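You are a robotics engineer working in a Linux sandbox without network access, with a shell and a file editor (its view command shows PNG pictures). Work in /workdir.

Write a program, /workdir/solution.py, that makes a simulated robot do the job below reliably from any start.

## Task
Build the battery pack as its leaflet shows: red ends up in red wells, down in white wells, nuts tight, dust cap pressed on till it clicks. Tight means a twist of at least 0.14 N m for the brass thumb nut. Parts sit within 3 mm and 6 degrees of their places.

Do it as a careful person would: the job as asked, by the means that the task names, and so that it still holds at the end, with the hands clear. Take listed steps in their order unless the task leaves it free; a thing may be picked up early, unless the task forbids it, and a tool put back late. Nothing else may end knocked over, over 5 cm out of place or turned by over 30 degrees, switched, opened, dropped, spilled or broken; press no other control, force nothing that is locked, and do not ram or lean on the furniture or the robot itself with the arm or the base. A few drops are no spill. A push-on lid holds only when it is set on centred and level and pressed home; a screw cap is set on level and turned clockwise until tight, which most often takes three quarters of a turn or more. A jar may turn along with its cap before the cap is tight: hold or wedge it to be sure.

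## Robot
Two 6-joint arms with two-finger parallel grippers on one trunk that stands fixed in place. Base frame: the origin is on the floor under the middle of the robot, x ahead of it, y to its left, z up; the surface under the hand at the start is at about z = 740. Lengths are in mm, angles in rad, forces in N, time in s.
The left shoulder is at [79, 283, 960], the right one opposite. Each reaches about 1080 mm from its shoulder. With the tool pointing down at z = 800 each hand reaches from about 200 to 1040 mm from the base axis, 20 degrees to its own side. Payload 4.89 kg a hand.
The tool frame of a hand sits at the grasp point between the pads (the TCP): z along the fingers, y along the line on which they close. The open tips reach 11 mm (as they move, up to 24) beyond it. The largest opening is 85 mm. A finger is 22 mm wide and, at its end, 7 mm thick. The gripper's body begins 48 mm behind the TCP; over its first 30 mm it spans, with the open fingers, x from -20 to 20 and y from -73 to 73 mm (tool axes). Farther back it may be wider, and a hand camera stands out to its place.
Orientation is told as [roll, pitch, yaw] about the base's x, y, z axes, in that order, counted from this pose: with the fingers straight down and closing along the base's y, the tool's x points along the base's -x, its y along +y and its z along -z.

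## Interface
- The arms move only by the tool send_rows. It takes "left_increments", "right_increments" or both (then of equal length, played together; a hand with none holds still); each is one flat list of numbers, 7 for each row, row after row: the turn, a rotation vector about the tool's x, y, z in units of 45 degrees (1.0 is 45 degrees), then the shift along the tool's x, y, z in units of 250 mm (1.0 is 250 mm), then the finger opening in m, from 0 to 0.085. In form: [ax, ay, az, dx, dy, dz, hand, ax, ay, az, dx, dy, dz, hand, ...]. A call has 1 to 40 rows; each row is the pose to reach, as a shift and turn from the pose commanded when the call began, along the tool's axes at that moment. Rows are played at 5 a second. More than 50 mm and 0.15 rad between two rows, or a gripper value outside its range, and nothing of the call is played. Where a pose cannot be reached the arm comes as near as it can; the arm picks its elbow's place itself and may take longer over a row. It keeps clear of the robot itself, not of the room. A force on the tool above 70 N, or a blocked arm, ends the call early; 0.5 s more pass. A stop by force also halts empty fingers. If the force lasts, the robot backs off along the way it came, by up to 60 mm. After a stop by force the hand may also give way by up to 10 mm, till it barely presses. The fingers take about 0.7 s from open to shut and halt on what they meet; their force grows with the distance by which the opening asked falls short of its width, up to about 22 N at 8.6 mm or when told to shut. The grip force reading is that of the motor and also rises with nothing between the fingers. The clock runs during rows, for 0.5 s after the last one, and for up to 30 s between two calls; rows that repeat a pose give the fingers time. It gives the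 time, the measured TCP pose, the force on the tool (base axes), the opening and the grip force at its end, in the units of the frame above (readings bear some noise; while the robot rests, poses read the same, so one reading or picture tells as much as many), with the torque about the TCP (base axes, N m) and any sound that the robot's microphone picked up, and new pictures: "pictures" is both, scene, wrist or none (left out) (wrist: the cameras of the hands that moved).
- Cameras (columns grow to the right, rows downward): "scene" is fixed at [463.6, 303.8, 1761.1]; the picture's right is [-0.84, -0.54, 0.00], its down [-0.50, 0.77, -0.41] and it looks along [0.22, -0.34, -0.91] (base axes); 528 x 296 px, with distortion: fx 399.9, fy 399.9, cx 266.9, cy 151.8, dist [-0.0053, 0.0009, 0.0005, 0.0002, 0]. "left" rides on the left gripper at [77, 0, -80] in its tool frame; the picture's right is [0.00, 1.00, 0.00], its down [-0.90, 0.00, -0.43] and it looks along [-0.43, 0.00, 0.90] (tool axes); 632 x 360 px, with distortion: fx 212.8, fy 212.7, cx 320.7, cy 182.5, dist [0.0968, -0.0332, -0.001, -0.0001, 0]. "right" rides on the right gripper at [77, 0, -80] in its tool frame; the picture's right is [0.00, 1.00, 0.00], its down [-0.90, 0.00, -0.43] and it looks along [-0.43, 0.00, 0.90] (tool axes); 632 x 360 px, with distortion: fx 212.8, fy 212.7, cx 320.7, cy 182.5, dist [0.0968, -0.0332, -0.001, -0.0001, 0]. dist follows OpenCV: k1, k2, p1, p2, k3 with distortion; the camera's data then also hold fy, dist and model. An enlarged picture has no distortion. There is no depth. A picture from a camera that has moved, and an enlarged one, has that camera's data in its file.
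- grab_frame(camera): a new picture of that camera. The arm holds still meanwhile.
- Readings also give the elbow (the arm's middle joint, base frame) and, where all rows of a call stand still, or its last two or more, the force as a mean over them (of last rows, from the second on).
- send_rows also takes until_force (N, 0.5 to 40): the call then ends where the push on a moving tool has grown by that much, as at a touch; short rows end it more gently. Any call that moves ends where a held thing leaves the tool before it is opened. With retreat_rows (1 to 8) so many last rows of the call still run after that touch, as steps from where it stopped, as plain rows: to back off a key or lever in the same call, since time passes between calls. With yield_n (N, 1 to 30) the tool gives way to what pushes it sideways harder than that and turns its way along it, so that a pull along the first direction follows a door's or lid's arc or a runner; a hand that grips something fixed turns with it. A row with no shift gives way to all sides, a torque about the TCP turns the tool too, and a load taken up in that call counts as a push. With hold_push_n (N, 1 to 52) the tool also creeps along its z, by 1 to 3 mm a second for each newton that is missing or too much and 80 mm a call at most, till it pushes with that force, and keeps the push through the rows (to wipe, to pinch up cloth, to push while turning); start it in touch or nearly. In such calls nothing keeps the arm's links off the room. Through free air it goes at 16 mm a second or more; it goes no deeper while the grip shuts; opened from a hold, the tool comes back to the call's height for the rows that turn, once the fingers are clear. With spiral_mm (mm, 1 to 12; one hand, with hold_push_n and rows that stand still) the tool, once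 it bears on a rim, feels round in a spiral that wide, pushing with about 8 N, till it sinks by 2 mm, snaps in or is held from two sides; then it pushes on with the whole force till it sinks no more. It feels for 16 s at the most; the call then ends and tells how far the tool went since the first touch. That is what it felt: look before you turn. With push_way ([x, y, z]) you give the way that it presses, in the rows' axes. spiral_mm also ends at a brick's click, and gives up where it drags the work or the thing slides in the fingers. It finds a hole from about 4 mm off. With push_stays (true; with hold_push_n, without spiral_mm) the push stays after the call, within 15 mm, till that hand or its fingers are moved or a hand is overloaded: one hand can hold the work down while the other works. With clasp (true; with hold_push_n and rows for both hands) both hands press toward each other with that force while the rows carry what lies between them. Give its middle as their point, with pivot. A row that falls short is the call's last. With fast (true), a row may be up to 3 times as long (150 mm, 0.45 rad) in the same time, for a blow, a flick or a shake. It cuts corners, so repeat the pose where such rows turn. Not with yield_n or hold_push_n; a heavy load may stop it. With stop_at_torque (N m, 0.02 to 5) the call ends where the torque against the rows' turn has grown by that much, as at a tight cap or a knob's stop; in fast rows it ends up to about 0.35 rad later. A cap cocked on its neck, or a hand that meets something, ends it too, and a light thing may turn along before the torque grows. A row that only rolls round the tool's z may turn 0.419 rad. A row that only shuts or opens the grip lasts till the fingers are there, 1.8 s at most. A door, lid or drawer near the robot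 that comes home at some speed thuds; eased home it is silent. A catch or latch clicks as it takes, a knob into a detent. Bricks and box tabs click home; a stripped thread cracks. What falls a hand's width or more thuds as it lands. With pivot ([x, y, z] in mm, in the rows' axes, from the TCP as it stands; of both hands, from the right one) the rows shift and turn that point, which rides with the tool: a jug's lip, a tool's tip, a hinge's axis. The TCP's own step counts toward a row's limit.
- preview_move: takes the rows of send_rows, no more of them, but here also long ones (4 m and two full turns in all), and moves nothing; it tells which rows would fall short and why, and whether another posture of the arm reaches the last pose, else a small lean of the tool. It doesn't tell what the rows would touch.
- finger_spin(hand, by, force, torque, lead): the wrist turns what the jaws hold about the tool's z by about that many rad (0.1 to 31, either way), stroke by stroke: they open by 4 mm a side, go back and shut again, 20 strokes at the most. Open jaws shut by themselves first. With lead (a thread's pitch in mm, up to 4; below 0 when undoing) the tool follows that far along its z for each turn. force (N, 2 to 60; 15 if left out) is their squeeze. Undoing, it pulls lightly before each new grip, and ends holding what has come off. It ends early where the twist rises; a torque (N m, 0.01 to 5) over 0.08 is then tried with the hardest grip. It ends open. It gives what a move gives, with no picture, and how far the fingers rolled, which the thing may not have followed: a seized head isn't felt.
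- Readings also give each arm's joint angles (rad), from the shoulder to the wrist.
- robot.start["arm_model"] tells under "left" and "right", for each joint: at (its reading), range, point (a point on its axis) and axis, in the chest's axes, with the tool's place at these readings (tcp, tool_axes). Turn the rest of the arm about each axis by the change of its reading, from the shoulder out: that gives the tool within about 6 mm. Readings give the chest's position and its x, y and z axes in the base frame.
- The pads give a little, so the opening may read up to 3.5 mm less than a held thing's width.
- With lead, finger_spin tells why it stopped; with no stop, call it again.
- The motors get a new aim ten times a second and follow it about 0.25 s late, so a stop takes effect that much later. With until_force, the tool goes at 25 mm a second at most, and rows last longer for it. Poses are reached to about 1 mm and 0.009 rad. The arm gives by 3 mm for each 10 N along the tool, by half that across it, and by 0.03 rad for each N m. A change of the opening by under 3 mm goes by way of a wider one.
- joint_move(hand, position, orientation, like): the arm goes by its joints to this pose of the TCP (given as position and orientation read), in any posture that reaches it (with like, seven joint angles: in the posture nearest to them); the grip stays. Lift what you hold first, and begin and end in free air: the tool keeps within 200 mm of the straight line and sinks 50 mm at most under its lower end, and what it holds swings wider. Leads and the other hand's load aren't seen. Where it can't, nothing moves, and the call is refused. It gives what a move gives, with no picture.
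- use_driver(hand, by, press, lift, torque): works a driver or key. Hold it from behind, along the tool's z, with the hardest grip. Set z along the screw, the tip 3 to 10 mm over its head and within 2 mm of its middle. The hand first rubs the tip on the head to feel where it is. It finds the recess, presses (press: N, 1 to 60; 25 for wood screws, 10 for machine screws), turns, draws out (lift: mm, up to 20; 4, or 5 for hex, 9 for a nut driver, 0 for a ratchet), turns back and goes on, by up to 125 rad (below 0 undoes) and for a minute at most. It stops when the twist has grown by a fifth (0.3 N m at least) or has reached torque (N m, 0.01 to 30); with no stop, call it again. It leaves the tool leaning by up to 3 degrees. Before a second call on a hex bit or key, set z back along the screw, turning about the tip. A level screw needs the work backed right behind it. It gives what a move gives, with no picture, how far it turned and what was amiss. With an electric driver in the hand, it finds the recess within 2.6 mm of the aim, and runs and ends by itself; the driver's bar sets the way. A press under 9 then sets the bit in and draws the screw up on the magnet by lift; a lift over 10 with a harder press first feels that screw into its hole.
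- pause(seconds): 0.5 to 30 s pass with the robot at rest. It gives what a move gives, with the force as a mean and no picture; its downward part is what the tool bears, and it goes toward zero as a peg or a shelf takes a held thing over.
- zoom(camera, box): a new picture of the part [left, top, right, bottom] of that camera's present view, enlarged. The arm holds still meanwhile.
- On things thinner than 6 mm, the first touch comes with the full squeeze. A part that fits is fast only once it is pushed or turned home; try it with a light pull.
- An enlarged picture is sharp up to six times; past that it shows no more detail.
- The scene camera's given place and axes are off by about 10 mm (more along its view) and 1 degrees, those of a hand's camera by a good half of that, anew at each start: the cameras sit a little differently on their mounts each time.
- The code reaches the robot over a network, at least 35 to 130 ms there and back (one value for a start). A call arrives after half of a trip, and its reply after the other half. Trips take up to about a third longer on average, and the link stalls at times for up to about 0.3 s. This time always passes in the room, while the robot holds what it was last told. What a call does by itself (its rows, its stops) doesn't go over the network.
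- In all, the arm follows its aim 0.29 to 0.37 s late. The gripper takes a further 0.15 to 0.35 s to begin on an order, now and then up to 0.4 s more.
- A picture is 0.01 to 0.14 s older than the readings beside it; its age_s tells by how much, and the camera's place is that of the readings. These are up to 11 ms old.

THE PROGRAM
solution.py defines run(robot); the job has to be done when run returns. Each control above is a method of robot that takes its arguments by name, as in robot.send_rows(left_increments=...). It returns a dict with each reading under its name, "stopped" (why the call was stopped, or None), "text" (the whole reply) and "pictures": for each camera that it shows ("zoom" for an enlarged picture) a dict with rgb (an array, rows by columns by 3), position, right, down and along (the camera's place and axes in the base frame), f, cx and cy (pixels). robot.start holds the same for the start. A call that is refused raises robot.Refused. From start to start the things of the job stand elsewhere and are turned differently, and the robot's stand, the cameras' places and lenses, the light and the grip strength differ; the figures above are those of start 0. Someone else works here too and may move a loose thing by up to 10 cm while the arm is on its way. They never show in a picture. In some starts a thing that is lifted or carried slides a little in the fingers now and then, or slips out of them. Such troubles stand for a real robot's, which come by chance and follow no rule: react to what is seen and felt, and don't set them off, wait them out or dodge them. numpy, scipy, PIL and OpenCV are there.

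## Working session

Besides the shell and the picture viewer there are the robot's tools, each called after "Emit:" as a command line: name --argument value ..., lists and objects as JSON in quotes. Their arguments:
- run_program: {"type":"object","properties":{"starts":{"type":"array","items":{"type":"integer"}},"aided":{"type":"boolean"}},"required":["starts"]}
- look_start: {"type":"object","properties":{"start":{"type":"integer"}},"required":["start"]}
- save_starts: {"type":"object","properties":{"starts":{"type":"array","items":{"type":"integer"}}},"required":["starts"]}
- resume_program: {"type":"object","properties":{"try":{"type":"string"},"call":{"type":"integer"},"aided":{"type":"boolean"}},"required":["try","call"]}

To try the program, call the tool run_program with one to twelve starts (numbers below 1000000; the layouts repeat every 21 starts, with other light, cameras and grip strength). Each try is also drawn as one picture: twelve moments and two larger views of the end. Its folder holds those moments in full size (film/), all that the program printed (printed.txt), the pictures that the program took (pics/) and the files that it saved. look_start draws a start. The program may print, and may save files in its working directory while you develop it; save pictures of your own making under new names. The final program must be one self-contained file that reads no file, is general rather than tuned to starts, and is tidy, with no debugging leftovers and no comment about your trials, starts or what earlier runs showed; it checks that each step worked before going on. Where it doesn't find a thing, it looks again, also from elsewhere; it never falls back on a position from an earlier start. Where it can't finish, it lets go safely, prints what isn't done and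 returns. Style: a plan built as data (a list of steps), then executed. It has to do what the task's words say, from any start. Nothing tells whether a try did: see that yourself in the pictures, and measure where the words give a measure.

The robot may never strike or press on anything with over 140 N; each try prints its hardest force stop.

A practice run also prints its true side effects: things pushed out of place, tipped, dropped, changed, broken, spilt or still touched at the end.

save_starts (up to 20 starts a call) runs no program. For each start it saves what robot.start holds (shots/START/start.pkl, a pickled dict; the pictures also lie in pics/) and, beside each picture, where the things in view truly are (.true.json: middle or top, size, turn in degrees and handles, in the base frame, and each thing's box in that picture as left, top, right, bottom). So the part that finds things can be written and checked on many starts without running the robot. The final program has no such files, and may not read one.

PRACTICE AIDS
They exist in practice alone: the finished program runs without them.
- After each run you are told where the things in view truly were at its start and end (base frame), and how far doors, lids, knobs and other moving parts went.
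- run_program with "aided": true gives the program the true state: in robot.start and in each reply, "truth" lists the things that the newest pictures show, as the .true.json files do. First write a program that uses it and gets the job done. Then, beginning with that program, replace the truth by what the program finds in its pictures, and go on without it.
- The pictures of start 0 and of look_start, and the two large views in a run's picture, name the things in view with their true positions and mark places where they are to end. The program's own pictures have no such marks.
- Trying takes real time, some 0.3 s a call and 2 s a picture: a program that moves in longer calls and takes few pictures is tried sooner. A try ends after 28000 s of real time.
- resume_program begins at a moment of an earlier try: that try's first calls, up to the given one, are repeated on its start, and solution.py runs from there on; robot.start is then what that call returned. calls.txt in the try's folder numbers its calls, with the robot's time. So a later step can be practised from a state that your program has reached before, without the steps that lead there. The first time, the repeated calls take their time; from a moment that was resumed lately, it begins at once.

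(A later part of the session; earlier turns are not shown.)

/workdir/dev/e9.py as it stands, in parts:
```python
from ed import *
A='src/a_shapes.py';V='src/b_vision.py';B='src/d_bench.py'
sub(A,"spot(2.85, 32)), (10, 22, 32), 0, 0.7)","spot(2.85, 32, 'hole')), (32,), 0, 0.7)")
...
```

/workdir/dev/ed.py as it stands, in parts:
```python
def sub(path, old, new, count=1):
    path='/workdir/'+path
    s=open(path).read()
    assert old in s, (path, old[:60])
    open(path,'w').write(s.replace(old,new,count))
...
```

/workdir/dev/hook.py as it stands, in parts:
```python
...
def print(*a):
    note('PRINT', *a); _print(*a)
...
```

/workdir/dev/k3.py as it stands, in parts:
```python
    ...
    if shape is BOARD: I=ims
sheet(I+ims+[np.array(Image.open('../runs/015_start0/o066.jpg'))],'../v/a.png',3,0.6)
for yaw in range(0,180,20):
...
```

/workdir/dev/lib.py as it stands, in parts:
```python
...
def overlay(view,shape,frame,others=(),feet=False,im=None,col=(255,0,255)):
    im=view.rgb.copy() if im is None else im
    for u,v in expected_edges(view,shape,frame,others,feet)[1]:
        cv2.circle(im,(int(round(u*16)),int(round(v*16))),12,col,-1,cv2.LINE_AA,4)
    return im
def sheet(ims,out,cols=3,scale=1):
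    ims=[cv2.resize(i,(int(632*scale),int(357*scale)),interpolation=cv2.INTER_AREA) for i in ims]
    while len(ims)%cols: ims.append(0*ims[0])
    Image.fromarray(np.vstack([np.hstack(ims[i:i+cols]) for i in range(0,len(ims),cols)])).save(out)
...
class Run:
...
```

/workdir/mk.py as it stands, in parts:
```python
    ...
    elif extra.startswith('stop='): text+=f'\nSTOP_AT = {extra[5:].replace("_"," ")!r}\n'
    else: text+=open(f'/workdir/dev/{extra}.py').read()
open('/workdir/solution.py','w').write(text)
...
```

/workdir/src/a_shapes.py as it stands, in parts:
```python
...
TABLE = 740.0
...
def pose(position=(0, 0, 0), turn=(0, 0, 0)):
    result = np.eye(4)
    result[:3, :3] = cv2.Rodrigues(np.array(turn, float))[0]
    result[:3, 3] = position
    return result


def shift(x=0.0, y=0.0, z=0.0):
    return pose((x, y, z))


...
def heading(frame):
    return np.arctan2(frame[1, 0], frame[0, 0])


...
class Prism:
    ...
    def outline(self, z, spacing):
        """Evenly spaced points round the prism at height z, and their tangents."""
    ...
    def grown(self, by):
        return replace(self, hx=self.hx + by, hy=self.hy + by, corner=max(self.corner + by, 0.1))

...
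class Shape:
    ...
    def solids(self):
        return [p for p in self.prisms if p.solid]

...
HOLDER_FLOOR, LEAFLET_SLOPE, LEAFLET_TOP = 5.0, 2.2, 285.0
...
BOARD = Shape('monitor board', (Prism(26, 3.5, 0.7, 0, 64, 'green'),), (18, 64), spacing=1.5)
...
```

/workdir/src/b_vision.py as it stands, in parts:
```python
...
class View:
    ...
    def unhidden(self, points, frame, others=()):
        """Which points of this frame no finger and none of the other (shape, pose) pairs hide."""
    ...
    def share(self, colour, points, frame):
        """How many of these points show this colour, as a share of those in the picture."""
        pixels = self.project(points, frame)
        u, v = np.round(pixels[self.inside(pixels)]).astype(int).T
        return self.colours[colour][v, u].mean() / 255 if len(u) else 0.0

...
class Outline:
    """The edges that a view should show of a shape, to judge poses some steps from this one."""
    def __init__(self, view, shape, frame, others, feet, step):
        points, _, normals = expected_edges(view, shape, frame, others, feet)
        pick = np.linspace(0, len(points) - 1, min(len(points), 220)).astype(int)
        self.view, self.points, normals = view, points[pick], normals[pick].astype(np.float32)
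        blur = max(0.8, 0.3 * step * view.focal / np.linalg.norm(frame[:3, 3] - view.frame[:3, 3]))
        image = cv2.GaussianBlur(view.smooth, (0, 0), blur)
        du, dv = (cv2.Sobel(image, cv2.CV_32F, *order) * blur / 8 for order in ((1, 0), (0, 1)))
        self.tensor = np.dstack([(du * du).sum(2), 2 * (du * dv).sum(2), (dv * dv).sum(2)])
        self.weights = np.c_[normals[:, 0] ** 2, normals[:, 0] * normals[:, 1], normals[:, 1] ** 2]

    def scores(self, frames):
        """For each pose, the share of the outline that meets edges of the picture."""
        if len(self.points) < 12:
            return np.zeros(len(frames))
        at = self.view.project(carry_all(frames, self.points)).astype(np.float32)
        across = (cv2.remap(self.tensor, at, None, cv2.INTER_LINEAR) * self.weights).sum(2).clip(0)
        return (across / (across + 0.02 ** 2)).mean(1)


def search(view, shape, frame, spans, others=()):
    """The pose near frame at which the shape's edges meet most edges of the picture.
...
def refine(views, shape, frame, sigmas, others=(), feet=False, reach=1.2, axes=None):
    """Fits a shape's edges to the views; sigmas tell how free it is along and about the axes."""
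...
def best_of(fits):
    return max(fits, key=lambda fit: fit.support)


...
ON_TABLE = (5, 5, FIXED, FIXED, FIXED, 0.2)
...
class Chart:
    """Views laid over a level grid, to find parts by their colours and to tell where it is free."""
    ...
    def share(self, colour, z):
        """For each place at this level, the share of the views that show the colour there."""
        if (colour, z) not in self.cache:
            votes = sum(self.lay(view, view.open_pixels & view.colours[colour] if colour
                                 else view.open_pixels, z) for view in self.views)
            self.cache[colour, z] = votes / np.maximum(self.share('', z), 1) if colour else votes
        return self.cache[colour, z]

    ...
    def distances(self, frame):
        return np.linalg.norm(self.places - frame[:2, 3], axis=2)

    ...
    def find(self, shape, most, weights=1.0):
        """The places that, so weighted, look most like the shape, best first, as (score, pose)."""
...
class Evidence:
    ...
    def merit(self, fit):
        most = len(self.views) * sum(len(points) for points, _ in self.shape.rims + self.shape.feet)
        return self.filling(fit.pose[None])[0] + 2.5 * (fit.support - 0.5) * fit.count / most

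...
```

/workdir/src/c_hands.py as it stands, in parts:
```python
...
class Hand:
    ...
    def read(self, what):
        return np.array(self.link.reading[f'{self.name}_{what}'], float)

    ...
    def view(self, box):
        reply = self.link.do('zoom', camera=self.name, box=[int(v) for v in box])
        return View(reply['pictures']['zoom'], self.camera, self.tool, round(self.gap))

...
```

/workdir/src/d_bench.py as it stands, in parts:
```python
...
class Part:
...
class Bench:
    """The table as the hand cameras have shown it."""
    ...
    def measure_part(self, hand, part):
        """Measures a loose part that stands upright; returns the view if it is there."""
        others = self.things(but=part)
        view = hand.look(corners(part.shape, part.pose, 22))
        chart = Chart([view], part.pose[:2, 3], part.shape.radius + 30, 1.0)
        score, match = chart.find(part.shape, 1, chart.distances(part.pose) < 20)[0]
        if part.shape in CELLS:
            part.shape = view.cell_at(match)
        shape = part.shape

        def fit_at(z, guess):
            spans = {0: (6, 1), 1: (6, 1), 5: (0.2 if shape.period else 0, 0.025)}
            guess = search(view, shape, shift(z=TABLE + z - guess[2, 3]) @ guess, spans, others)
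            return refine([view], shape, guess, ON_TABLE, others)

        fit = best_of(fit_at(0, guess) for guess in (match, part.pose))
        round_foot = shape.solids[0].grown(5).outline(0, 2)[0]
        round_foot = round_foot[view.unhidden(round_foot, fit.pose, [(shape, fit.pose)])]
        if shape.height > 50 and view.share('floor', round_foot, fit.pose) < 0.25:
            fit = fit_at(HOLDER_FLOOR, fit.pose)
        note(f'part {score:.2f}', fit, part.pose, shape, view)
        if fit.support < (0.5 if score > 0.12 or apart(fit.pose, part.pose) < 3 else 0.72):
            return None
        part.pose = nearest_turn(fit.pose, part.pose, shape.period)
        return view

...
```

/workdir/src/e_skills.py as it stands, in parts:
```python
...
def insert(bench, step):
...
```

```bash
cd /workdir; sed -n 95,135p runs/020_start13/log.txt | cut -c1-170; grep -n -A6 "== monitor" runs/019_start2/log.txt | cut -c1-170; python3 -c "
import cv2,numpy as np
ims=[cv2.imread(f'runs/{r}/o{n:03d}.jpg') for r,n in (('020_start13',38),('020_start13',39),('020_start13',40),('020_start13',43),('019_start2',38),('019_start2',39))]
im=np.vstack([np.hstack(ims[i:i+2]) for i in (0,2,4)])
cv2.imwrite('v/a.png',im)"
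```

```text
 521.6 c267 peck [-0.6  0.4] to [-0.28  0.71 14.8 ] True [-0.6  0.1  0.8] [-0.05  0.02 -0.01]
 522.9 c268 from [ 0.36 -0.88 17.  ]
 524.5 c269 peck [ 0.2 -0.7] to [ 0.26 -1.14 14.7 ] True [-0.9  0.3  0.8] [ 0.01 -0.01 -0.01]
 525.8 c270 from [ 0.58  1.58 16.6 ]
 527.2 c271 peck [0.2 0.7] to [-0.25  0.8  14.7 ] True [-0.3 -0.4  1.1] [-0.01 -0.02 -0.01]
 528.6 c272 from [-0.4  -0.09 16.5 ]
 530.0 c273 peck [-0.6 -0.4] to [-0.59 -0.13 14.8 ] True [-0.4  0.1  0.4] [ 0.03 -0.01  0.  ]
 531.3 c274 from [ 1.69 -0.49 17.3 ]
 532.7 c275 peck [1.4 0. ] to [ 1.69 -0.49 14.8 ] True [-0.1 -0.7  0.8] [-0.03 -0.02  0.  ]
 534.1 c276 from [ 0.17  1.5  16.6 ]
 535.4 c277 peck [0.2 1.4] to [ 0.02  2.53 14.6 ] True [-0.2  0.1  0.5] [ 0.01 -0.05  0.04]
 536.8 c278 from [-1.02 -0.25 16.6 ]
 538.3 c279 peck [-1.3  0.5] to [-1.12  0.14 14.8 ] True [ 0.   0.5 -0.3] [-0.01  0.   -0.02]
 539.6 c280 from [-0.69 -1.55 17.2 ]
 541.0 c281 peck [-0.7 -1.2] to [-0.69 -1.55 14.6 ] True [0.1 0.2 1. ] [-0.03  0.    0.03]
 542.4 c282 from [ 1.29 -0.13 16.5 ]
 543.7 c283 peck [ 1.1 -0.9] to [ 1.16 -0.31 14.7 ] True [-0.4 -1.   0.5] [-0.01 -0.02  0.05]
 545.1 c284 from [ 0.65  1.08 16.6 ]
 546.6 c285 peck [1.1 0.9] to [ 0.7   0.77 14.9 ] True [-0.4 -0.2  0.9] [-0.02 -0.01 -0.03]
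 547.9 c286 from [-0.76  1.2  16.8 ]
 549.4 c287 peck [-0.7  1.2] to [-0.37  1.25 14.9 ] True [-0.4  0.4  0.2] [0.02 0.01 0.01]
 550.8 c288 from [-1.21 -0.45 16.8 ]
 552.1 c289 peck [-1.3 -0.5] to [-1.21 -0.45 14.7 ] True [-0.5  0.8 -0.1] [-0.05 -0.02 -0.04]
 553.5 c290 from [ 0.29 -1.6  16.9 ]
 555.0 c291 peck [ 0.2 -1.4] to [ 0.44 -1.71 14.6 ] True [0.1 1.  0.6] [ 0.01 -0.01  0.  ]
 555.0 c291 PRINT monitor board: the monitor board does not go in
 573.6 c295 aside [600.  -2.] -0.09947985715177765 0.0
 589.6 c302 #42 v59 case sup 0.89/479 at [744.58 -28.35 740.  ] d [ 0.1  -0.65 -0.  ] [-0.   -0.    0.23]
 589.6 c302 grasp left monitor board at [600.  -2.] cost 0.1 yaw -0.52 lean 0 w 7 tilt 0.00 rise 0.0
 602.2 c307 #43 v60 part 0.85 sup 0.80/161 at [603.88  -4.95 740.  ] d [ 4.83 -0.62 -0.  ] [ 0.  -0.  -0.9]
 606.5 c310 #44 v61 near 0.67 [ 0.52 -0.43] sup 0.85/161 at [604.1   -5.41 740.  ] d [ 0.43 -0.28  0.  ] [ 0.   -0.    0.36]
 611.2 c313 gap 7.1 [-0.59  0.   82.7 ] [ 0.02 -0.17 82.8 ]
 620.9 c318 #45 v62 grip sup 0.80/114 at [744.46 -28.36 861.07] d [-0.15 -0.1   0.  ] [ 0. -0.  0.]
 620.9 c319 #46 v63 case sup 0.87/301 at [743.78 -28.77 740.  ] d [-0.29  0.85  0.  ] [ 0.  -0.  -0.2]
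 629.6 c322 from [ 0.34  0.37 16.5 ]
 631.2 c323 peck [0. 0.] to [-0.22 -0.06 11.4 ] False [0.4 0.  1.9] [-0.03  0.    0.04]
 642.6 c329 #47 v64 case sup 0.85/407 at [743.97 -28.23 740.  ] d [ 0.51 -0.27 -0.  ] [-0.   -0.   -0.08]
 642.6 c330 #48 v65 seated sup 0.97/89 at [743.96 -28.   743.8 ] d [-0.23  0.03 -1.2 ] [-0.   -0.03  0.06]
 642.6 c330 == sleeve 1
 642.6 c330 grasp right sleeve at [808. -96.] cost 2.7 yaw -1.05 lean 0 w 13 tilt 0.00 rise 0.0
 656.4 c335 #49 v66 part 0.44 sup 0.99/173 at [810.86 -95.08 740.  ] d [2.86 0.92 0.  ] [-0.  0.  0.]
77: 427.4 c236 == monitor board
78- 427.4 c236 grasp left monitor board at [842. 236.] cost 1.3 yaw -1.34 lean 0 w 7 tilt 0.00 rise 0.0
79- 439.0 c241 #38 v55 part 0.65 sup 0.76/161 at [841.87 236.11 745.  ] d [0.14 0.11 5.  ] [-0. -0. -7.]
80- 442.4 c244 #39 v56 near 0.80 [ 0.02 -0.08] sup 0.93/161 at [841.96 235.9  745.  ] d [-0.23 -0.07 -0.  ] [-0.    0.   -0.28]
81- 447.1 c247 gap 6.8 [ 1.06  0.   83.3 ] [ 0.96 -0.33 83.4 ]
82- 459.2 c252 #40 v57 grip sup 0.68/127 at [638.62 -15.22 860.27] d [0.34 0.03 0.  ] [-0. -0.  0.]
83- 459.2 c253 #41 v58 case sup 0.81/303 at [637.08 -14.95 740.  ] d [-0.16  0.46  0.  ] [-0.    0.    0.19]
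```

View /workdir/v/a.png

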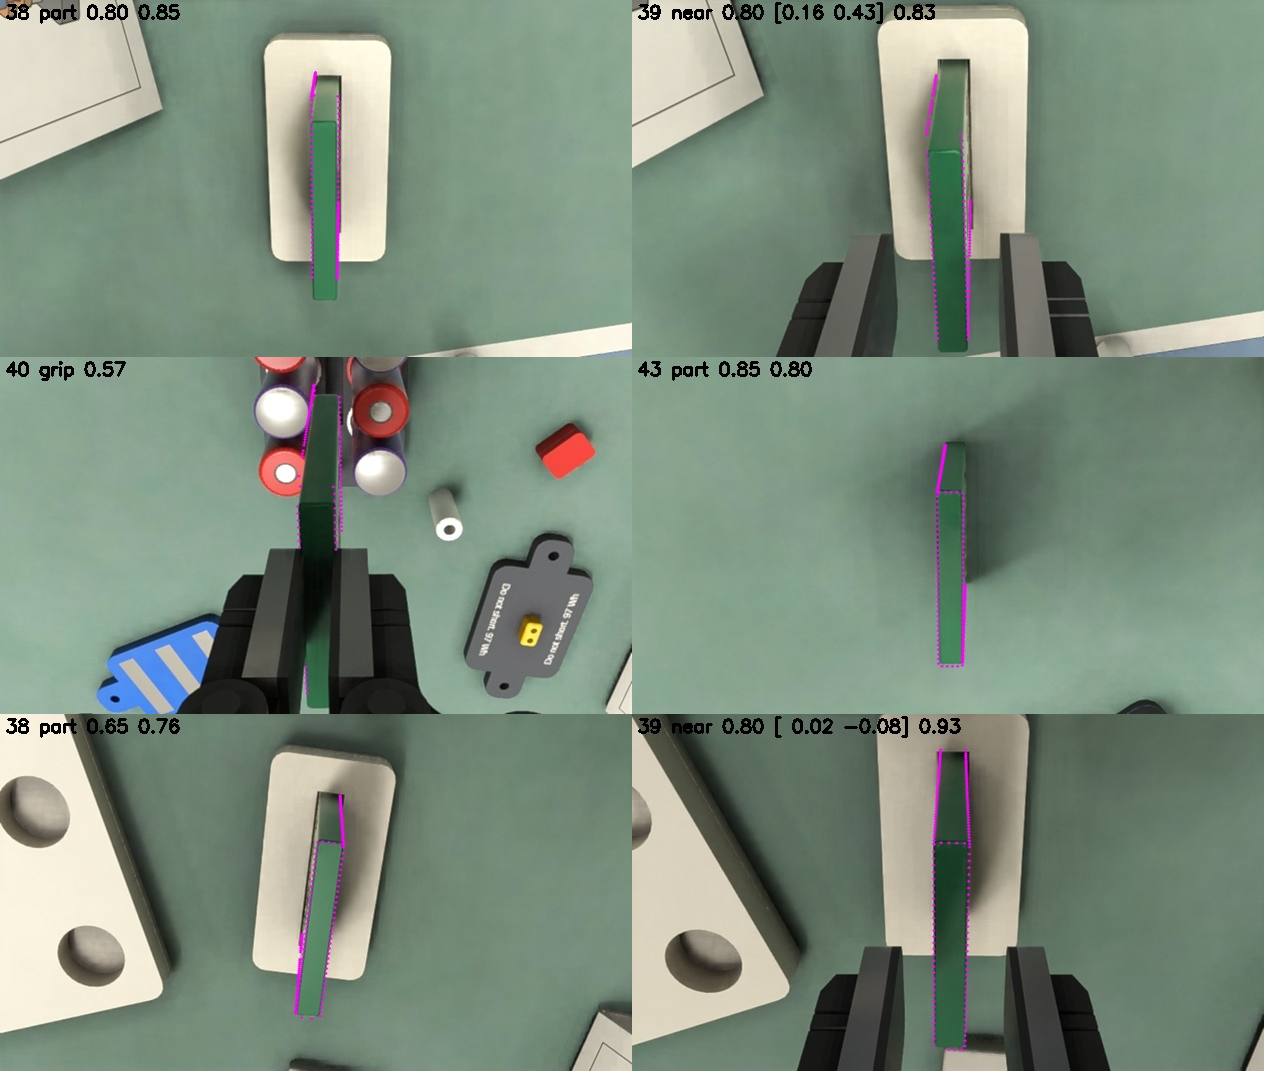

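```bash
cd /workdir; cat src/a_shapes.py
```

```text
"""Builds the battery pack that the leaflet shows.

The hand cameras survey the table and calibrate themselves on the pack case. Every part is then
found by its colours, measured by fitting its outline to an enlarged picture, measured again in
the fingers, set in its place with a force-guarded move and checked there.
Lengths are in mm, angles in rad, forces in N; poses are 4 x 4 matrices.
"""
import itertools
from dataclasses import dataclass, field, replace
from functools import cached_property, lru_cache

import cv2
import numpy as np
from scipy import fft
from scipy.optimize import least_squares
from scipy.spatial import ConvexHull
from scipy.spatial.transform import Rotation

TABLE = 740.0


class Trouble(Exception):
    """An attempt did not work; the step may be tried again."""


class Dropped(Trouble):
    """A part has slipped out of the fingers."""

    def __init__(self, shape, frame):
        super().__init__(f'the {shape.name} slipped out of the fingers')
        self.shape, self.frame = shape, frame


SETBACKS = (Trouble, ValueError, cv2.error)     # the latter two: pictures that cannot be worked out


# ---------------------------------------------------------------- poses

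def pose(position=(0, 0, 0), turn=(0, 0, 0)):
    result = np.eye(4)
    result[:3, :3] = cv2.Rodrigues(np.array(turn, float))[0]
    result[:3, 3] = position
    return result


def shift(x=0.0, y=0.0, z=0.0):
    return pose((x, y, z))


def spin(angle):
    return pose(turn=(0, 0, angle))


def inverse(frame):
    return np.linalg.inv(frame)


def carry(frame, points):
    return np.asarray(points, float) @ frame[:3, :3].T + frame[:3, 3]


def carry_all(frames, points):
    """For each of many poses, a row of the carried points."""
    return points @ frames[:, :3, :3].transpose(0, 2, 1) + frames[:, None, :3, 3]


def turn_of(frame):
    return Rotation.from_matrix(frame[:3, :3]).as_rotvec()


def heading(frame):
    return np.arctan2(frame[1, 0], frame[0, 0])


def tilt(frame):
    return np.arccos(np.clip(frame[2, 2], -1, 1))


def wrap(angle, period=2 * np.pi):
    return (angle + period / 2) % period - period / 2


def nearest_turn(frame, like, period):
    """The pose, turned about its own z by whole periods (0: freely) to be most like the other."""
    angle = heading(inverse(frame) @ like)
    return frame @ spin(angle - wrap(angle, period) if period else angle)


def apart(a, b):
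    """The level distance between two poses."""
    return np.linalg.norm(a[:2, 3] - b[:2, 3])


DOWN = pose(turn=(0, np.pi, 0))


def tool_pose(position, yaw=0.0, lean=0.0):
    """Fingers down, turned by yaw, their tips leaning away from the hand camera by lean."""
    return shift(*position) @ spin(yaw) @ pose(turn=(0, -lean, 0)) @ DOWN


def yaw_of(tool):
    return np.arctan2(-tool[0, 1], tool[1, 1])


# ---------------------------------------------------------------- shapes

@dataclass(frozen=True)
class Prism:
    """An upright prism on a rounded rectangle. One that is not solid is a hole or a marking."""
    hx: float
    hy: float
    corner: float
    z0: float
    z1: float
    colour: str = ''
    x: float = 0.0
    y: float = 0.0
    solid: bool = True

    def distance(self, points):
        """The signed distance from the prism's wall, seen from above."""
        dx = np.abs(points[..., 0] - self.x) - self.hx + self.corner
        dy = np.abs(points[..., 1] - self.y) - self.hy + self.corner
        return (np.hypot(np.maximum(dx, 0), np.maximum(dy, 0))
                + np.minimum(np.maximum(dx, dy), 0) - self.corner)

    @cached_property
    def contour(self):
        arcs = []
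        for k, (sx, sy) in enumerate([(1, 1), (-1, 1), (-1, -1), (1, -1)]):
            angle = (k + np.linspace(0, 1, 25)) * np.pi / 2
            arcs.append(np.c_[self.x + sx * (self.hx - self.corner) + self.corner * np.cos(angle),
                              self.y + sy * (self.hy - self.corner) + self.corner * np.sin(angle)])
        return np.vstack(arcs + [arcs[0][:1]])

    @property
    def area(self):
        return cv2.contourArea(np.float32(self.contour))

    def outline(self, z, spacing):
        """Evenly spaced points round the prism at height z, and their tangents."""
        run = np.r_[0, np.cumsum(np.linalg.norm(np.diff(self.contour, axis=0), axis=1) + 1e-9)]
        count = max(16, int(run[-1] / spacing))
        where = (np.arange(count) + 0.5) * run[-1] / count

        def at(s):
            return np.c_[np.interp(s, run, self.contour[:, 0]),
                         np.interp(s, run, self.contour[:, 1]), np.full(count, float(z))]
        tangents = at(where + 0.2) - at(where - 0.2)
        return at(where), tangents / np.linalg.norm(tangents, axis=1)[:, None]

    def flanks(self, eye, spacing):
        """The two upright lines in which the prism's wall ends for an eye at this point."""
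        rays = self.contour - eye[:2]
        ahead = np.array([self.x, self.y]) - eye[:2]
        angles = np.arctan2(rays @ [-ahead[1], ahead[0]], rays @ ahead)
        heights = np.arange(self.z0 + spacing, self.z1 - spacing / 2, spacing)
        points = np.array([[*self.contour[k], z] for k in (angles.argmin(), angles.argmax())
                           for z in heights]).reshape(-1, 3)
        return points, np.tile([0.0, 0.0, 1.0], (len(points), 1))

    def grown(self, by):
        return replace(self, hx=self.hx + by, hy=self.hy + by, corner=max(self.corner + by, 0.1))

    def moved(self, x, y, z):
        return replace(self, x=self.x + x, y=self.y + y, z0=self.z0 + z, z1=self.z1 + z)

    def hides(self, points, eye, margin):
        """Which of the points lie behind the prism, grown by margin, for an eye at this point."""
        rays = eye - points
        rise = np.where(np.abs(rays[:, 2]) < 1e-6, 1e-6, rays[:, 2])
        ends = np.sort([(self.z0 - margin - points[:, 2]) / rise,
                        (self.z1 + margin - points[:, 2]) / rise], axis=0).clip(0, 1)
        level = rays[:, :2]
        square = (level ** 2).sum(1) + 1e-9
        nearest = (([self.x, self.y] - points[:, :2]) * level).sum(1) / square
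        span = np.hypot(self.hx, self.hy) / np.sqrt(square)
        along = np.clip(nearest + np.linspace(-1, 1, 13)[:, None] * span, *ends)
        inside = self.distance(points[:, :2] + along[..., None] * level) < margin
        return inside.any(0) & (ends[1] > ends[0])


def rod(radius, z0, z1, colour='', x=0.0, y=0.0):
    return Prism(radius, radius, radius, z0, z1, colour, x, y)


def mark(hx, hy, corner, z, colour='', x=0.0, y=0.0):
    return Prism(hx, hy, corner, z, z, colour, x, y, solid=False)


def spot(radius, z, colour='', x=0.0, y=0.0):
    return mark(radius, radius, radius, z, colour, x, y)


@dataclass(frozen=True, eq=False)
class Shape:
    """A part, with its origin in the middle of its foot; later prisms paint over earlier ones."""
    name: str
    prisms: tuple
    levels: tuple = ()          # heights at which its colours are looked for
    period: float = np.pi       # turn after which it looks the same; 0 for a round part
    spacing: float = 1.0        # between the points of its edges

    @cached_property
    def solids(self):
        return [p for p in self.prisms if p.solid]

    @cached_property
    def height(self):
        return max(p.z1 for p in self.prisms)

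    @cached_property
    def radius(self):
        return max(np.linalg.norm(p.contour, axis=1).max() for p in self.prisms)

    def outlines(self, end):
        found = []
        for prism in self.prisms if end == 'z1' else self.solids:
            z = getattr(prism, end)
            points, tangents = prism.outline(z, self.spacing)
            free = np.ones(len(points), bool)
            for other in self.solids:
                if prism.solid and other is not prism and other.z0 <= z <= other.z1:
                    free &= other.distance(points) > -0.05
            found.append((points[free], tangents[free]))
        return found

    @cached_property
    def rims(self):
        return self.outlines('z1')

    @cached_property
    def feet(self):
        return self.outlines('z0')

    def edges(self, eye, feet=False):
        """Points and tangents of the edges that the shape shows to an eye in its own frame."""
        lines = self.rims + (self.feet if feet else [])
        lines += [p.flanks(eye, self.spacing) for p in self.solids
                  if p.z1 - p.z0 > 10 and p.distance(eye) > 5]
        points, tangents = (np.vstack(column) for column in zip(*lines))
        seen = np.ones(len(points), bool)
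        for prism in self.solids:
            seen &= ~prism.hides(points, eye, -0.2)
        return points[seen], tangents[seen]

    def paint(self, points):
        """The colours at these points of its own frame."""
        colours = np.full(points.shape[:-1], '', object)
        for prism in self.prisms:
            level = (points[..., 2] > prism.z0 - 0.01) & (points[..., 2] < prism.z1 + 0.01)
            colours[level & (prism.distance(points) < 0)] = prism.colour
        return colours

    @cached_property
    def skin(self):
        """Points all round the shape's walls."""
        return np.vstack([p.outline(z, 4)[0] for p in self.solids
                          for z in np.linspace(p.z0, p.z1, 2 + int((p.z1 - p.z0) / 20))])

    @cached_property
    def surface(self):
        """Some points on its coloured faces: their places, their colours, and normals as long as
        the areas that they stand for."""
        rings = []
        for prism in self.solids:
            levels = np.linspace(prism.z0 + 1, prism.z1 - 1, 2 + int((prism.z1 - prism.z0) / 12))
            for z in levels:
                points, tangents = prism.grown(-0.1).outline(z, 3)
                area = 3 * (prism.z1 - prism.z0) / len(levels)
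                rings.append((points, np.cross(tangents, (0, 0, area))))
            for inset, (z, up) in itertools.product((1.5, 3), ((prism.z0, -1), (prism.z1, 1))):
                covered = sum(p.area for p in self.solids if z == (p.z0 if up > 0 else p.z1))
                points = prism.grown(-inset).outline(z, 3)[0]
                area = max(prism.area - covered, 1) / 2 / len(points)
                rings.append((points, np.tile([0, 0, up * area], (len(points), 1))))
        points, normals = (np.vstack(column) for column in zip(*rings))
        colours = self.paint(points)
        outside = points + 0.5 * normals / np.linalg.norm(normals, axis=1)[:, None]
        showing = np.flatnonzero((colours != '') & (self.paint(outside) == ''))
        some = np.random.default_rng(0).permutation(showing)[:200]
        return points[some], colours[some], normals[some]

    @cached_property
    def flip(self):
        """The half turn that stands its main body on its head."""
        return shift(z=self.solids[0].z0 + self.solids[0].z1) @ pose(turn=(np.pi, 0, 0))

    @cached_property
    def upending(self):
        """The half turn that makes its top its foot."""
        return pose((0, 0, self.height), (np.pi, 0, 0))

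    def middle(self, frame):
        """A level frame in the middle of the shape."""
        return pose(carry(frame, (0, 0, self.height / 2)))

    def beside(self, frame, points):
        """How far these points are from the shape at this pose, seen from above."""
        sides = ConvexHull(carry(frame, self.skin)[:, :2]).equations.astype(np.float32)
        return (np.float32(points[..., :2]) @ sides[:, :2].T + sides[:, 2]).max(-1)

    def distance(self, points):
        """How far these points of its own frame are from the shape or the space under it."""
        return np.min([np.maximum(p.distance(points), points[..., 2] - p.z1)
                       for p in self.solids], axis=0)


WELLS = [(x, y) for y in (18.0, -18.0) for x in (0.0, 25.0, -25.0)]
STUDS = (48.0, -48.0)
HOLDER_FLOOR, LEAFLET_SLOPE, LEAFLET_TOP = 5.0, 2.2, 285.0
DECK, WELL_FLOOR, SLOT_FLOOR, STUD_TOP = 20.0, 5.0, 5.0, 107.0
THREAD_TOP, PITCH = 95.5, 0.8


def plate(hx, hy, colour):
    """A flat part with an ear for each stud."""
    return (Prism(hx, hy, 8, 0, 8, colour), Prism(58, 11, 9, 0, 8, colour),
            *(spot(3, 8, '', x) for x in STUDS))


CASE = Shape('pack case', (
    Prism(59, 33, 8, 0, DECK, 'dark'), mark(26.55, 4.05, 0.1, DECK, 'dark'),
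    *(spot(r, DECK, 'well', x, y) for x, y in WELLS for r in (12.15, 10.8)),
    *(rod(2.47, DECK, STUD_TOP - 2, '', x) for x in STUDS)), (DECK,), spacing=2.0)
CELL_RED_UP = Shape('cell', (rod(10.47, 1, 61, 'purple'), rod(10.47, 61, 69.2, 'red'),
                             spot(3.85, 70.4), spot(9.6, 1, 'white')), (25, 50, 69), 0)
CELL_RED_DOWN = Shape('cell', (rod(10.5, 1, 68.7, 'purple'), spot(9.6, 70, 'white')),
                      (25, 50, 70), 0)
BOARD = Shape('monitor board', (Prism(26, 3.5, 0.7, 0, 64, 'green'),), (18, 64), spacing=1.5)
SLEEVE = Shape('sleeve', (rod(6.5, 0, 32, 'white'), spot(2.85, 32, 'hole')), (32,), 0, 0.7)
GRID = Shape('cell grid', (*plate(40, 32.5, 'orange'), mark(27.1, 4.4, 0.1, 8),
                           *(spot(11.5, 8, '', x, y) for x, y in WELLS)), (8,), spacing=2.0)
CONTACTS = Shape('contact board', (*plate(38, 29, 'blue'),
                                   *(mark(5, 23, 0.1, 8, '', x) for x in (-25, 0, 25))),
                 (8,), spacing=1.5)
LID = Shape('lid', (*plate(38, 29, 'dark'), Prism(8, 4.5, 2, 8, 17, 'yellow'),
                    *(spot(1.75, 17, 'yellow', x) for x in (-3.6, 3.6))), (8,), spacing=1.5)
NUT = Shape('thumb nut', (rod(10.65, 3.3, 12, 'yellow'), rod(7.5, 0, 3.3, 'yellow'),
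                          spot(2.73, 12), spot(3.4, 0, 'yellow')), (12,), 0, 0.8)
CAP = Shape('dust cap', (Prism(11.5, 8, 3, 0, 14, 'red'), mark(8.3, 4.8, 0.1, 0, 'red')),
            (5, 13), spacing=0.8)
CELLS = (CELL_RED_UP, CELL_RED_DOWN)
PLATES = (GRID, CONTACTS, LID)
UPSIDE_DOWN = {CELL_RED_UP: CELL_RED_DOWN, CELL_RED_DOWN: CELL_RED_UP, SLEEVE: SLEEVE, GRID: GRID}
BOARD_HOLDER = Prism(42, 24, 4, 0, 18)
GOLD_CONTACTS = Prism(20, 3.5, 0.1, 3, 11, 'yellow')        # at the board's foot


def stacked(plates):
    """The case and these (plate, seat) pairs as one shape."""
    prisms = [prism.moved(*seat[:3, 3]) for shape, seat in plates for prism in shape.prisms]
    top = max([DECK] + [seat[2, 3] + shape.levels[0] for shape, seat in plates])
    return replace(CASE, prisms=(*CASE.prisms, *prisms), levels=(top,))


def tip_reach(gap):
    """How far the finger tips stand beyond the TCP at this opening."""
    return np.sqrt(56.8 ** 2 - (gap / 2 - 5.4) ** 2) - 32.3


@lru_cache
def gripper(gap):
    """The fingers, their links, the body and the camera of a hand, in its tool frame."""
    tip, y = tip_reach(gap), gap / 2
    prisms = [rod(39, -200, -88), Prism(20, 72, 3, -90, tip - 72),
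              Prism(10, 21, 1, -125, -83, x=-48)]
    for side in (1, -1):
        prisms += [Prism(11, 3.5, 1, tip - 38, tip, y=side * (y + 3.5)),
                   Prism(7.5, 3.5, 1, tip - 38, tip - 6, y=side * (y + 10)),
                   Prism(14, 10, 1, tip - 48, tip - 37, y=side * (y + 10)),
                   Prism(18, 22, 1, tip - 72, tip - 46, y=side * (0.8 * y + 24))]
    return Shape('hand', tuple(prisms), spacing=7.0)


CAMERA_BODY = Prism(28, 15, 2, -115, -72, x=68)
CAMERA_CORNERS = [(96, 15, -72), (96, -15, -72)]
```

```bash
cd /workdir; cp -r src src_020; cd dev; cat ed.py; cat > /tmp/e1.py <<'E'
import sys; sys.path.insert(0,'/workdir/dev')
from ed import *
sub('b_vision', """        self.weights = np.c_[normals[:, 0] ** 2, normals[:, 0] * normals[:, 1], normals[:, 1] ** 2]
""", """        self.weights = np.c_[normals[:, 0] ** 2, normals[:, 0] * normals[:, 1], normals[:, 1] ** 2]
        self.rarity = 1 / (0.1 * len(pick) + ((normals @ normals.T) ** 2).sum(1))
""")
sub('b_vision', """        return (across / (across + 0.02 ** 2)).mean(1)
""", """        return np.average(across / (across + 0.02 ** 2), axis=1, weights=self.rarity)
""")
sub('b_vision', '''"""For each pose, the share of the outline that meets edges of the picture."""''',
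 '''"""For each pose, the share of the outline that meets edges; rare directions count more."""''')
sub('d_bench', """        fit = best_of(fit_at(0, guess) for guess in (match, part.pose))
        round_foot = shape.solids[0].grown(5).outline(0, 2)[0]
        round_foot = round_foot[view.unhidden(round_foot, fit.pose, [(shape, fit.pose)])]
        if shape.height > 50 and view.share('floor', round_foot, fit.pose) < 0.25:
            fit = fit_at(HOLDER_FLOOR, fit.pose)
""", """        def merit(fit):
            ring = shape.solids[0].grown(5).outline(0, 2)[0]
            ring = ring[view.unhidden(ring, fit.pose, [(shape, fit.pose)])]
            on_mat, raised = view.share('floor', ring, fit.pose), fit.pose[2, 3] > TABLE + 2
            return fit.support + 0.4 * (1 - on_mat if raised else on_mat)

        levels = (0, HOLDER_FLOOR) if shape.height > 50 else (0,)
        fit = max((fit_at(z, guess) for z in levels for guess in (match, part.pose)), key=merit)
""")
E
python3 /tmp/e1.py; cat m10.py
```

```text
def sub(path, old, new, count=1):
    path='/workdir/'+path
    s=open(path).read()
    assert old in s, (path, old[:60])
    open(path,'w').write(s.replace(old,new,count))
def between(path, a, b, new):
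    path='/workdir/'+path
    s=open(path).read()
    i=s.index(a); j=s.index(b,i) if b else len(s)
    open(path,'w').write(s[:i]+new+s[j:])
"""refit the close-ups"""
from lib import *
import re
cv2.setNumThreads(1)
def job(run):
    R=Run(run);out=[];lines=open(R.dir+'/log.txt').read().split('\n')
    for k,(g,a,b) in enumerate(zip(lines,lines[1:],lines[2:])):
        if ' part ' in a and ' near ' in b and ' grasp ' in g:
            name=re.search(r'grasp \w+ (.*?) at',g)[1]
            if name not in('cell','sleeve','thumb nut'): continue
            i,j=(int(re.search(r' v(\d+) ',l)[1]) for l in (a,b));p=pose(np.array(re.search(r' at \[(.*?)\]',a)[1].split(),float))
            shape=[s for s in NAMES.values() if s.name==name][0]
            if name=='cell': shape=R[i].cell_at(p)
            others=[(globals()[n],f) for n,f in R.L[j]['known'] if apart(f,p)>10]
            one=refine([R[i]],shape,p,ON_TABLE,others)
            fit=refine([R[i],R[j]],shape,p,ON_TABLE,others,False,2.0);near=refine([R[j]],shape,fit.pose,ON_TABLE,others)
            old=np.array(re.search(r' at \[(.*?)\]',b)[1].split(),float)
            out.append((name+str(shape is CELL_RED_DOWN),float(re.search(r'sup (\S+)/',a)[1]),one.support,float(re.search(r'sup (\S+)/',b)[1]),near.support,np.linalg.norm(near.pose[:3,3]-old)))
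    return out
if __name__=='__main__':
    from multiprocessing import Pool
    O=sum(Pool(2).map(job,sys.argv[1:]),[])
    for n in sorted({o[0] for o in O}):
        A=np.array([o[1:] for o in O if o[0]==n]);print(n,len(A),'min',A.min(0).round(2),'med',np.median(A,0).round(2),'max',A.max(0).round(2))Traceback (most recent call last):
  File "/tmp/e1.py", line 3, in <module>
    sub('b_vision', """        self.weights = np.c_[normals[:, 0] ** 2, normals[:, 0] * normals[:, 1], normals[:, 1] ** 2]
    ~~~^^^^^^^^^^^^^^^^^^^^^^^^^^^^^^^^^^^^^^^^^^^^^^^^^^^^^^^^^^^^^^^^^^^^^^^^^^^^^^^^^^^^^^^^^^^^^^^^^^^^^^^^^^^^^^^^^^^
    """, """        self.weights = np.c_[normals[:, 0] ** 2, normals[:, 0] * normals[:, 1], normals[:, 1] ** 2]
    ^^^^^^^^^^^^^^^^^^^^^^^^^^^^^^^^^^^^^^^^^^^^^^^^^^^^^^^^^^^^^^^^^^^^^^^^^^^^^^^^^^^^^^^^^^^^^^^^^^^^^^^^^^^
            self.rarity = 1 / (0.1 * len(pick) + ((normals @ normals.T) ** 2).sum(1))
            ^^^^^^^^^^^^^^^^^^^^^^^^^^^^^^^^^^^^^^^^^^^^^^^^^^^^^^^^^^^^^^^^^^^^^^^^^
    """)
    ^^^^
  File "/workdir/dev/ed.py", line 4, in sub
    s=open(path).read()
      ~~~~^^^^^^
FileNotFoundError: [Errno 2] No such file or directory: '/workdir/b_vision'
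```

```bash
cd /workdir/dev; sed -i "s/sub('b_vision'/sub('src\/b_vision.py'/; s/sub('d_bench'/sub('src\/d_bench.py'/" /tmp/e1.py; python3 /tmp/e1.py; cat > n2.py <<'E'
"""replay measure_part on close-ups"""
from lib import *
import re
class FH:
    def __init__(s,v): s.v=v
    def look(s,p): return s.v
pat=sys.argv[1]
for name in sys.argv[2:]:
    R=Run(name); lines=open(R.dir+'/log.txt').read().split('\n')
    for g,a,b in zip(lines,lines[1:],lines[2:]):
        if ' part ' in a and ' grasp ' in g and re.search(pat,g):
            nm=re.search(r'grasp \w+ (.*?) at',g)[1]; at=np.array(re.search(r' at \[(.*?)\]',g)[1].split(),float)
            i=int(re.search(r' v(\d+) ',a)[1]); v=R[i]
            known=[(globals()[n],f) for n,f in v.e['known']]
            me=min([k for k in known if k[0].name==nm],key=lambda k:np.linalg.norm(k[1][:2,3]-at))
            B=Bench.__new__(Bench); B.case=known[0][1]; B.fitted=[]; 
            B.loose=[Part(*k) for k in known[1:]]; part=[p for p in B.loose if p.pose is me[1]][0]
            got=[]
            note=lambda t,f,*r: got.append(f)
            t=time.process_time(); ok=B.measure_part(FH(v),part); t=time.process_time()-t
            old=np.array(re.search(r' at \[(.*?)\]',a)[1].split(),float); s=float(re.search(r'sup (\S+)/',a)[1])
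            d=got[0].pose[:3,3]-old
            if np.linalg.norm(d)>0.3 or abs(got[0].support-s)>0.1 or 'board' in pat: print(name,re.search(r'#\d+',a)[0],nm,'old',s,'new',round(got[0].support,2),d.round(1),round(t,1))
E
export OMP_NUM_THREADS=1; time python3 n2.py 'monitor board' $(cd ../runs; ls -d 018* 019* 020*)
```

```text
Traceback (most recent call last):
  File "/workdir/dev/n2.py", line 22, in <module>
    d=got[0].pose[:3,3]-old
      ~~~^^^
IndexError: list index out of range

real	0m1.524s
user	0m1.073s
sys	0m0.408s
```

```bash
cd /workdir/dev; sed -i 's/            note=lambda/            lib.note=lambda/; s/^import re/import re, lib/' n2.py; export OMP_NUM_THREADS=1; time python3 n2.py 'monitor board' $(cd ../runs; ls -d 018* 019* 020*)
```

```text
018_start0 #38 monitor board old 0.88 new 0.86 [0. 0. 0.] 0.7
018_start1 #38 monitor board old 0.99 new 0.99 [ 0. -0.  0.] 0.6
018_start3 #38 monitor board old 0.88 new 0.87 [ 0. -0. -0.] 0.6
018_start6 #38 monitor board old 0.89 new 0.89 [ 0.  0. -0.] 0.6
018_start7 #38 monitor board old 0.9 new 0.9 [ 0.  0. -0.] 0.7
018_start8 #43 monitor board old 0.62 new 0.84 [-0.1  0.5 -0. ] 0.7
018_start8 #56 monitor board old 0.88 new 0.88 [ 0. -0. -0.] 0.7
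018_start9 #38 monitor board old 0.78 new 0.65 [0.6 5.  0. ] 0.6
019_start2 #38 monitor board old 0.76 new 0.71 [-0.1  0.7 -0. ] 0.6
019_start5 #38 monitor board old 0.91 new 0.91 [-0.  0. -0.] 0.5
020_start10 #43 monitor board old 0.9 new 0.9 [-0.  0. -0.] 0.6
020_start11 #38 monitor board old 0.92 new 0.92 [0. 0. 0.] 0.6
020_start12 #38 monitor board old 0.92 new 0.93 [ 0.  0. -0.] 0.5
020_start13 #38 monitor board old 0.85 new 0.87 [ 1.4  6.3 -0. ] 0.6
020_start13 #43 monitor board old 0.8 new 0.8 [-0. -0. -0.] 0.5
020_start4 #40 monitor board old 0.83 new 0.84 [-0.   0.6 -0. ] 0.7
020_start8 #56 monitor board old 0.91 new 0.9 [-0.  0.  0.] 0.5
real	0m12.555s
user	0m11.335s
sys	0m0.722s
```

```bash
cd /workdir/dev; grep -A12 "== monitor" ../runs/018_start9/log.txt | cut -c1-170; cat > n3.py <<'E'
from lib import *
import re, lib
ims=[]
for name,num in (('018_start9',38),('020_start13',38),('019_start2',38)):
    R=Run(name); a=[l for l in open(R.dir+'/log.txt') if f'#{num} ' in l][0]
    v=R[int(re.search(r' v(\d+) ',a)[1])]
    known=[(globals()[n],f) for n,f in v.e['known']]
    me=[k for k in known if k[0] is BOARD][0]; others=[k for k in known if k is not me]
    if v.e['truth']: print([(t['centre'],t['yaw'],t['tilt']) for t in v.e['truth'] if 'monitor' in t['name']])
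    chart = Chart([v], me[1][:2, 3], BOARD.radius + 30, 1.0)
    score, match = chart.find(BOARD, 1, chart.distances(me[1]) < 20)[0]
    for guess in (match,me[1]):
        spans = {0: (6, 1), 1: (6, 1), 5: (0.2, 0.025)}
        g=search(v,BOARD,shift(z=745-guess[2,3])@guess,spans,others)
        f=refine([v],BOARD,g,ON_TABLE,others)
        print(name,guess[:2,3],np.degrees(heading(guess)).round(),g[:2,3],f.pose[:2,3].round(1),np.degrees(heading(f.pose)).round(1),round(f.support,2), Outline(v,BOARD,f.pose,others,False,1).scores(f.pose[None]))
        ims.append(overlay(v,BOARD,f.pose,others))
sheet(ims,'../v/a.png',2)
E
python3 n3.py
```

```text
 463.2 c255 == monitor board
 463.2 c255 grasp left monitor board at [730. 168.] cost 1.6 yaw -1.74 lean 0 w 7 tilt 0.00 rise 0.0
 475.4 c260 #38 v55 part 0.02 sup 0.78/161 at [729.34 164.37 745.  ] d [-3.69  0.04  5.  ] [0.   0.   3.49]
 478.9 c263 #39 v56 near 0.69 [0.16 0.43] sup 0.86/161 at [730.13 169.4  745.  ] d [ 5.08 -0.24  0.  ] [ 0.    0.   -0.66]
 483.3 c266 gap 7.2 [ 0.93  0.   82.4 ] [ 0.77  1.2  82.3 ]
 492.7 c271 #40 v57 grip sup 0.36/120 at [530.4  -41.68 861.26] d [-0.49  0.19 -0.  ] [0. 0. 0.]
 492.7 c272 #41 v58 case sup 0.80/309 at [529.67 -42.85 740.  ] d [-0.93  0.87  0.  ] [0.   0.   0.05]
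 503.1 c276 peck [0. 0.] from [-1.12 -0.28 17.4 ] to [-0.63  0.36 14.3 ] True [-0.2  0.6  0.7] [ 0.02 -0.05 -0.02]
 505.6 c278 peck [0. 0.] from [ 0.28 -0.6  17.  ] to [-0.53 -0.72 14.6 ] True [-0.3  0.1  0.6] [-0.01 -0.01  0.02]
 508.3 c280 peck [0.7 0. ] from [ 1.66 -0.2  16.7 ] to [ 1.04 -0.21 14.4 ] True [-0.3 -0.4  0.3] [-0.02 -0.01  0.  ]
 511.0 c282 peck [-0.6  0.4] from [-0.46  1.51 16.3 ] to [-0.14  1.   11.8 ] False [ 0.9 -0.5  0.3] [-0.04 -0.02 -0.01]
 521.6 c288 #42 v59 case sup 0.83/408 at [530.27 -42.62 740.  ] d [ 0.45 -0.46 -0.  ] [-0.    0.    0.03]
 521.6 c289 #43 v60 seated sup 0.92/90 at [530.2  -42.84 745.24] d [0.23 0.02 0.24] [-0.01  0.08 -0.22]
[([731.0, 169.0, 777.0], -97.0, 0)]
018_start9 [732.84567646 182.84567646] 92.0 [731.84567646 180.84567646] [731.3 181. ] 83.4 0.48 [0.48409622]
018_start9 [730. 168.] 80.0 [730. 169.] [729.9 169.4] 83.3 0.65 [0.67498464]
020_start13 [893.84567646 221.84567646] 80.0 [892.84567646 217.84567646] [892.9 218.4] 79.5 0.87 [0.77642264]
020_start13 [894. 218.] 80.0 [893. 218.] [892.9 218.4] 79.5 0.87 [0.77623212]
019_start2 [842.84567646 233.84567646] 92.0 [841.84567646 236.84567646] [841.7 236.8] 96.3 0.71 [0.77060178]
019_start2 [842. 236.] 103.0 [842. 237.] [841.9 236.9] 97.2 0.6 [0.73220356]
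```

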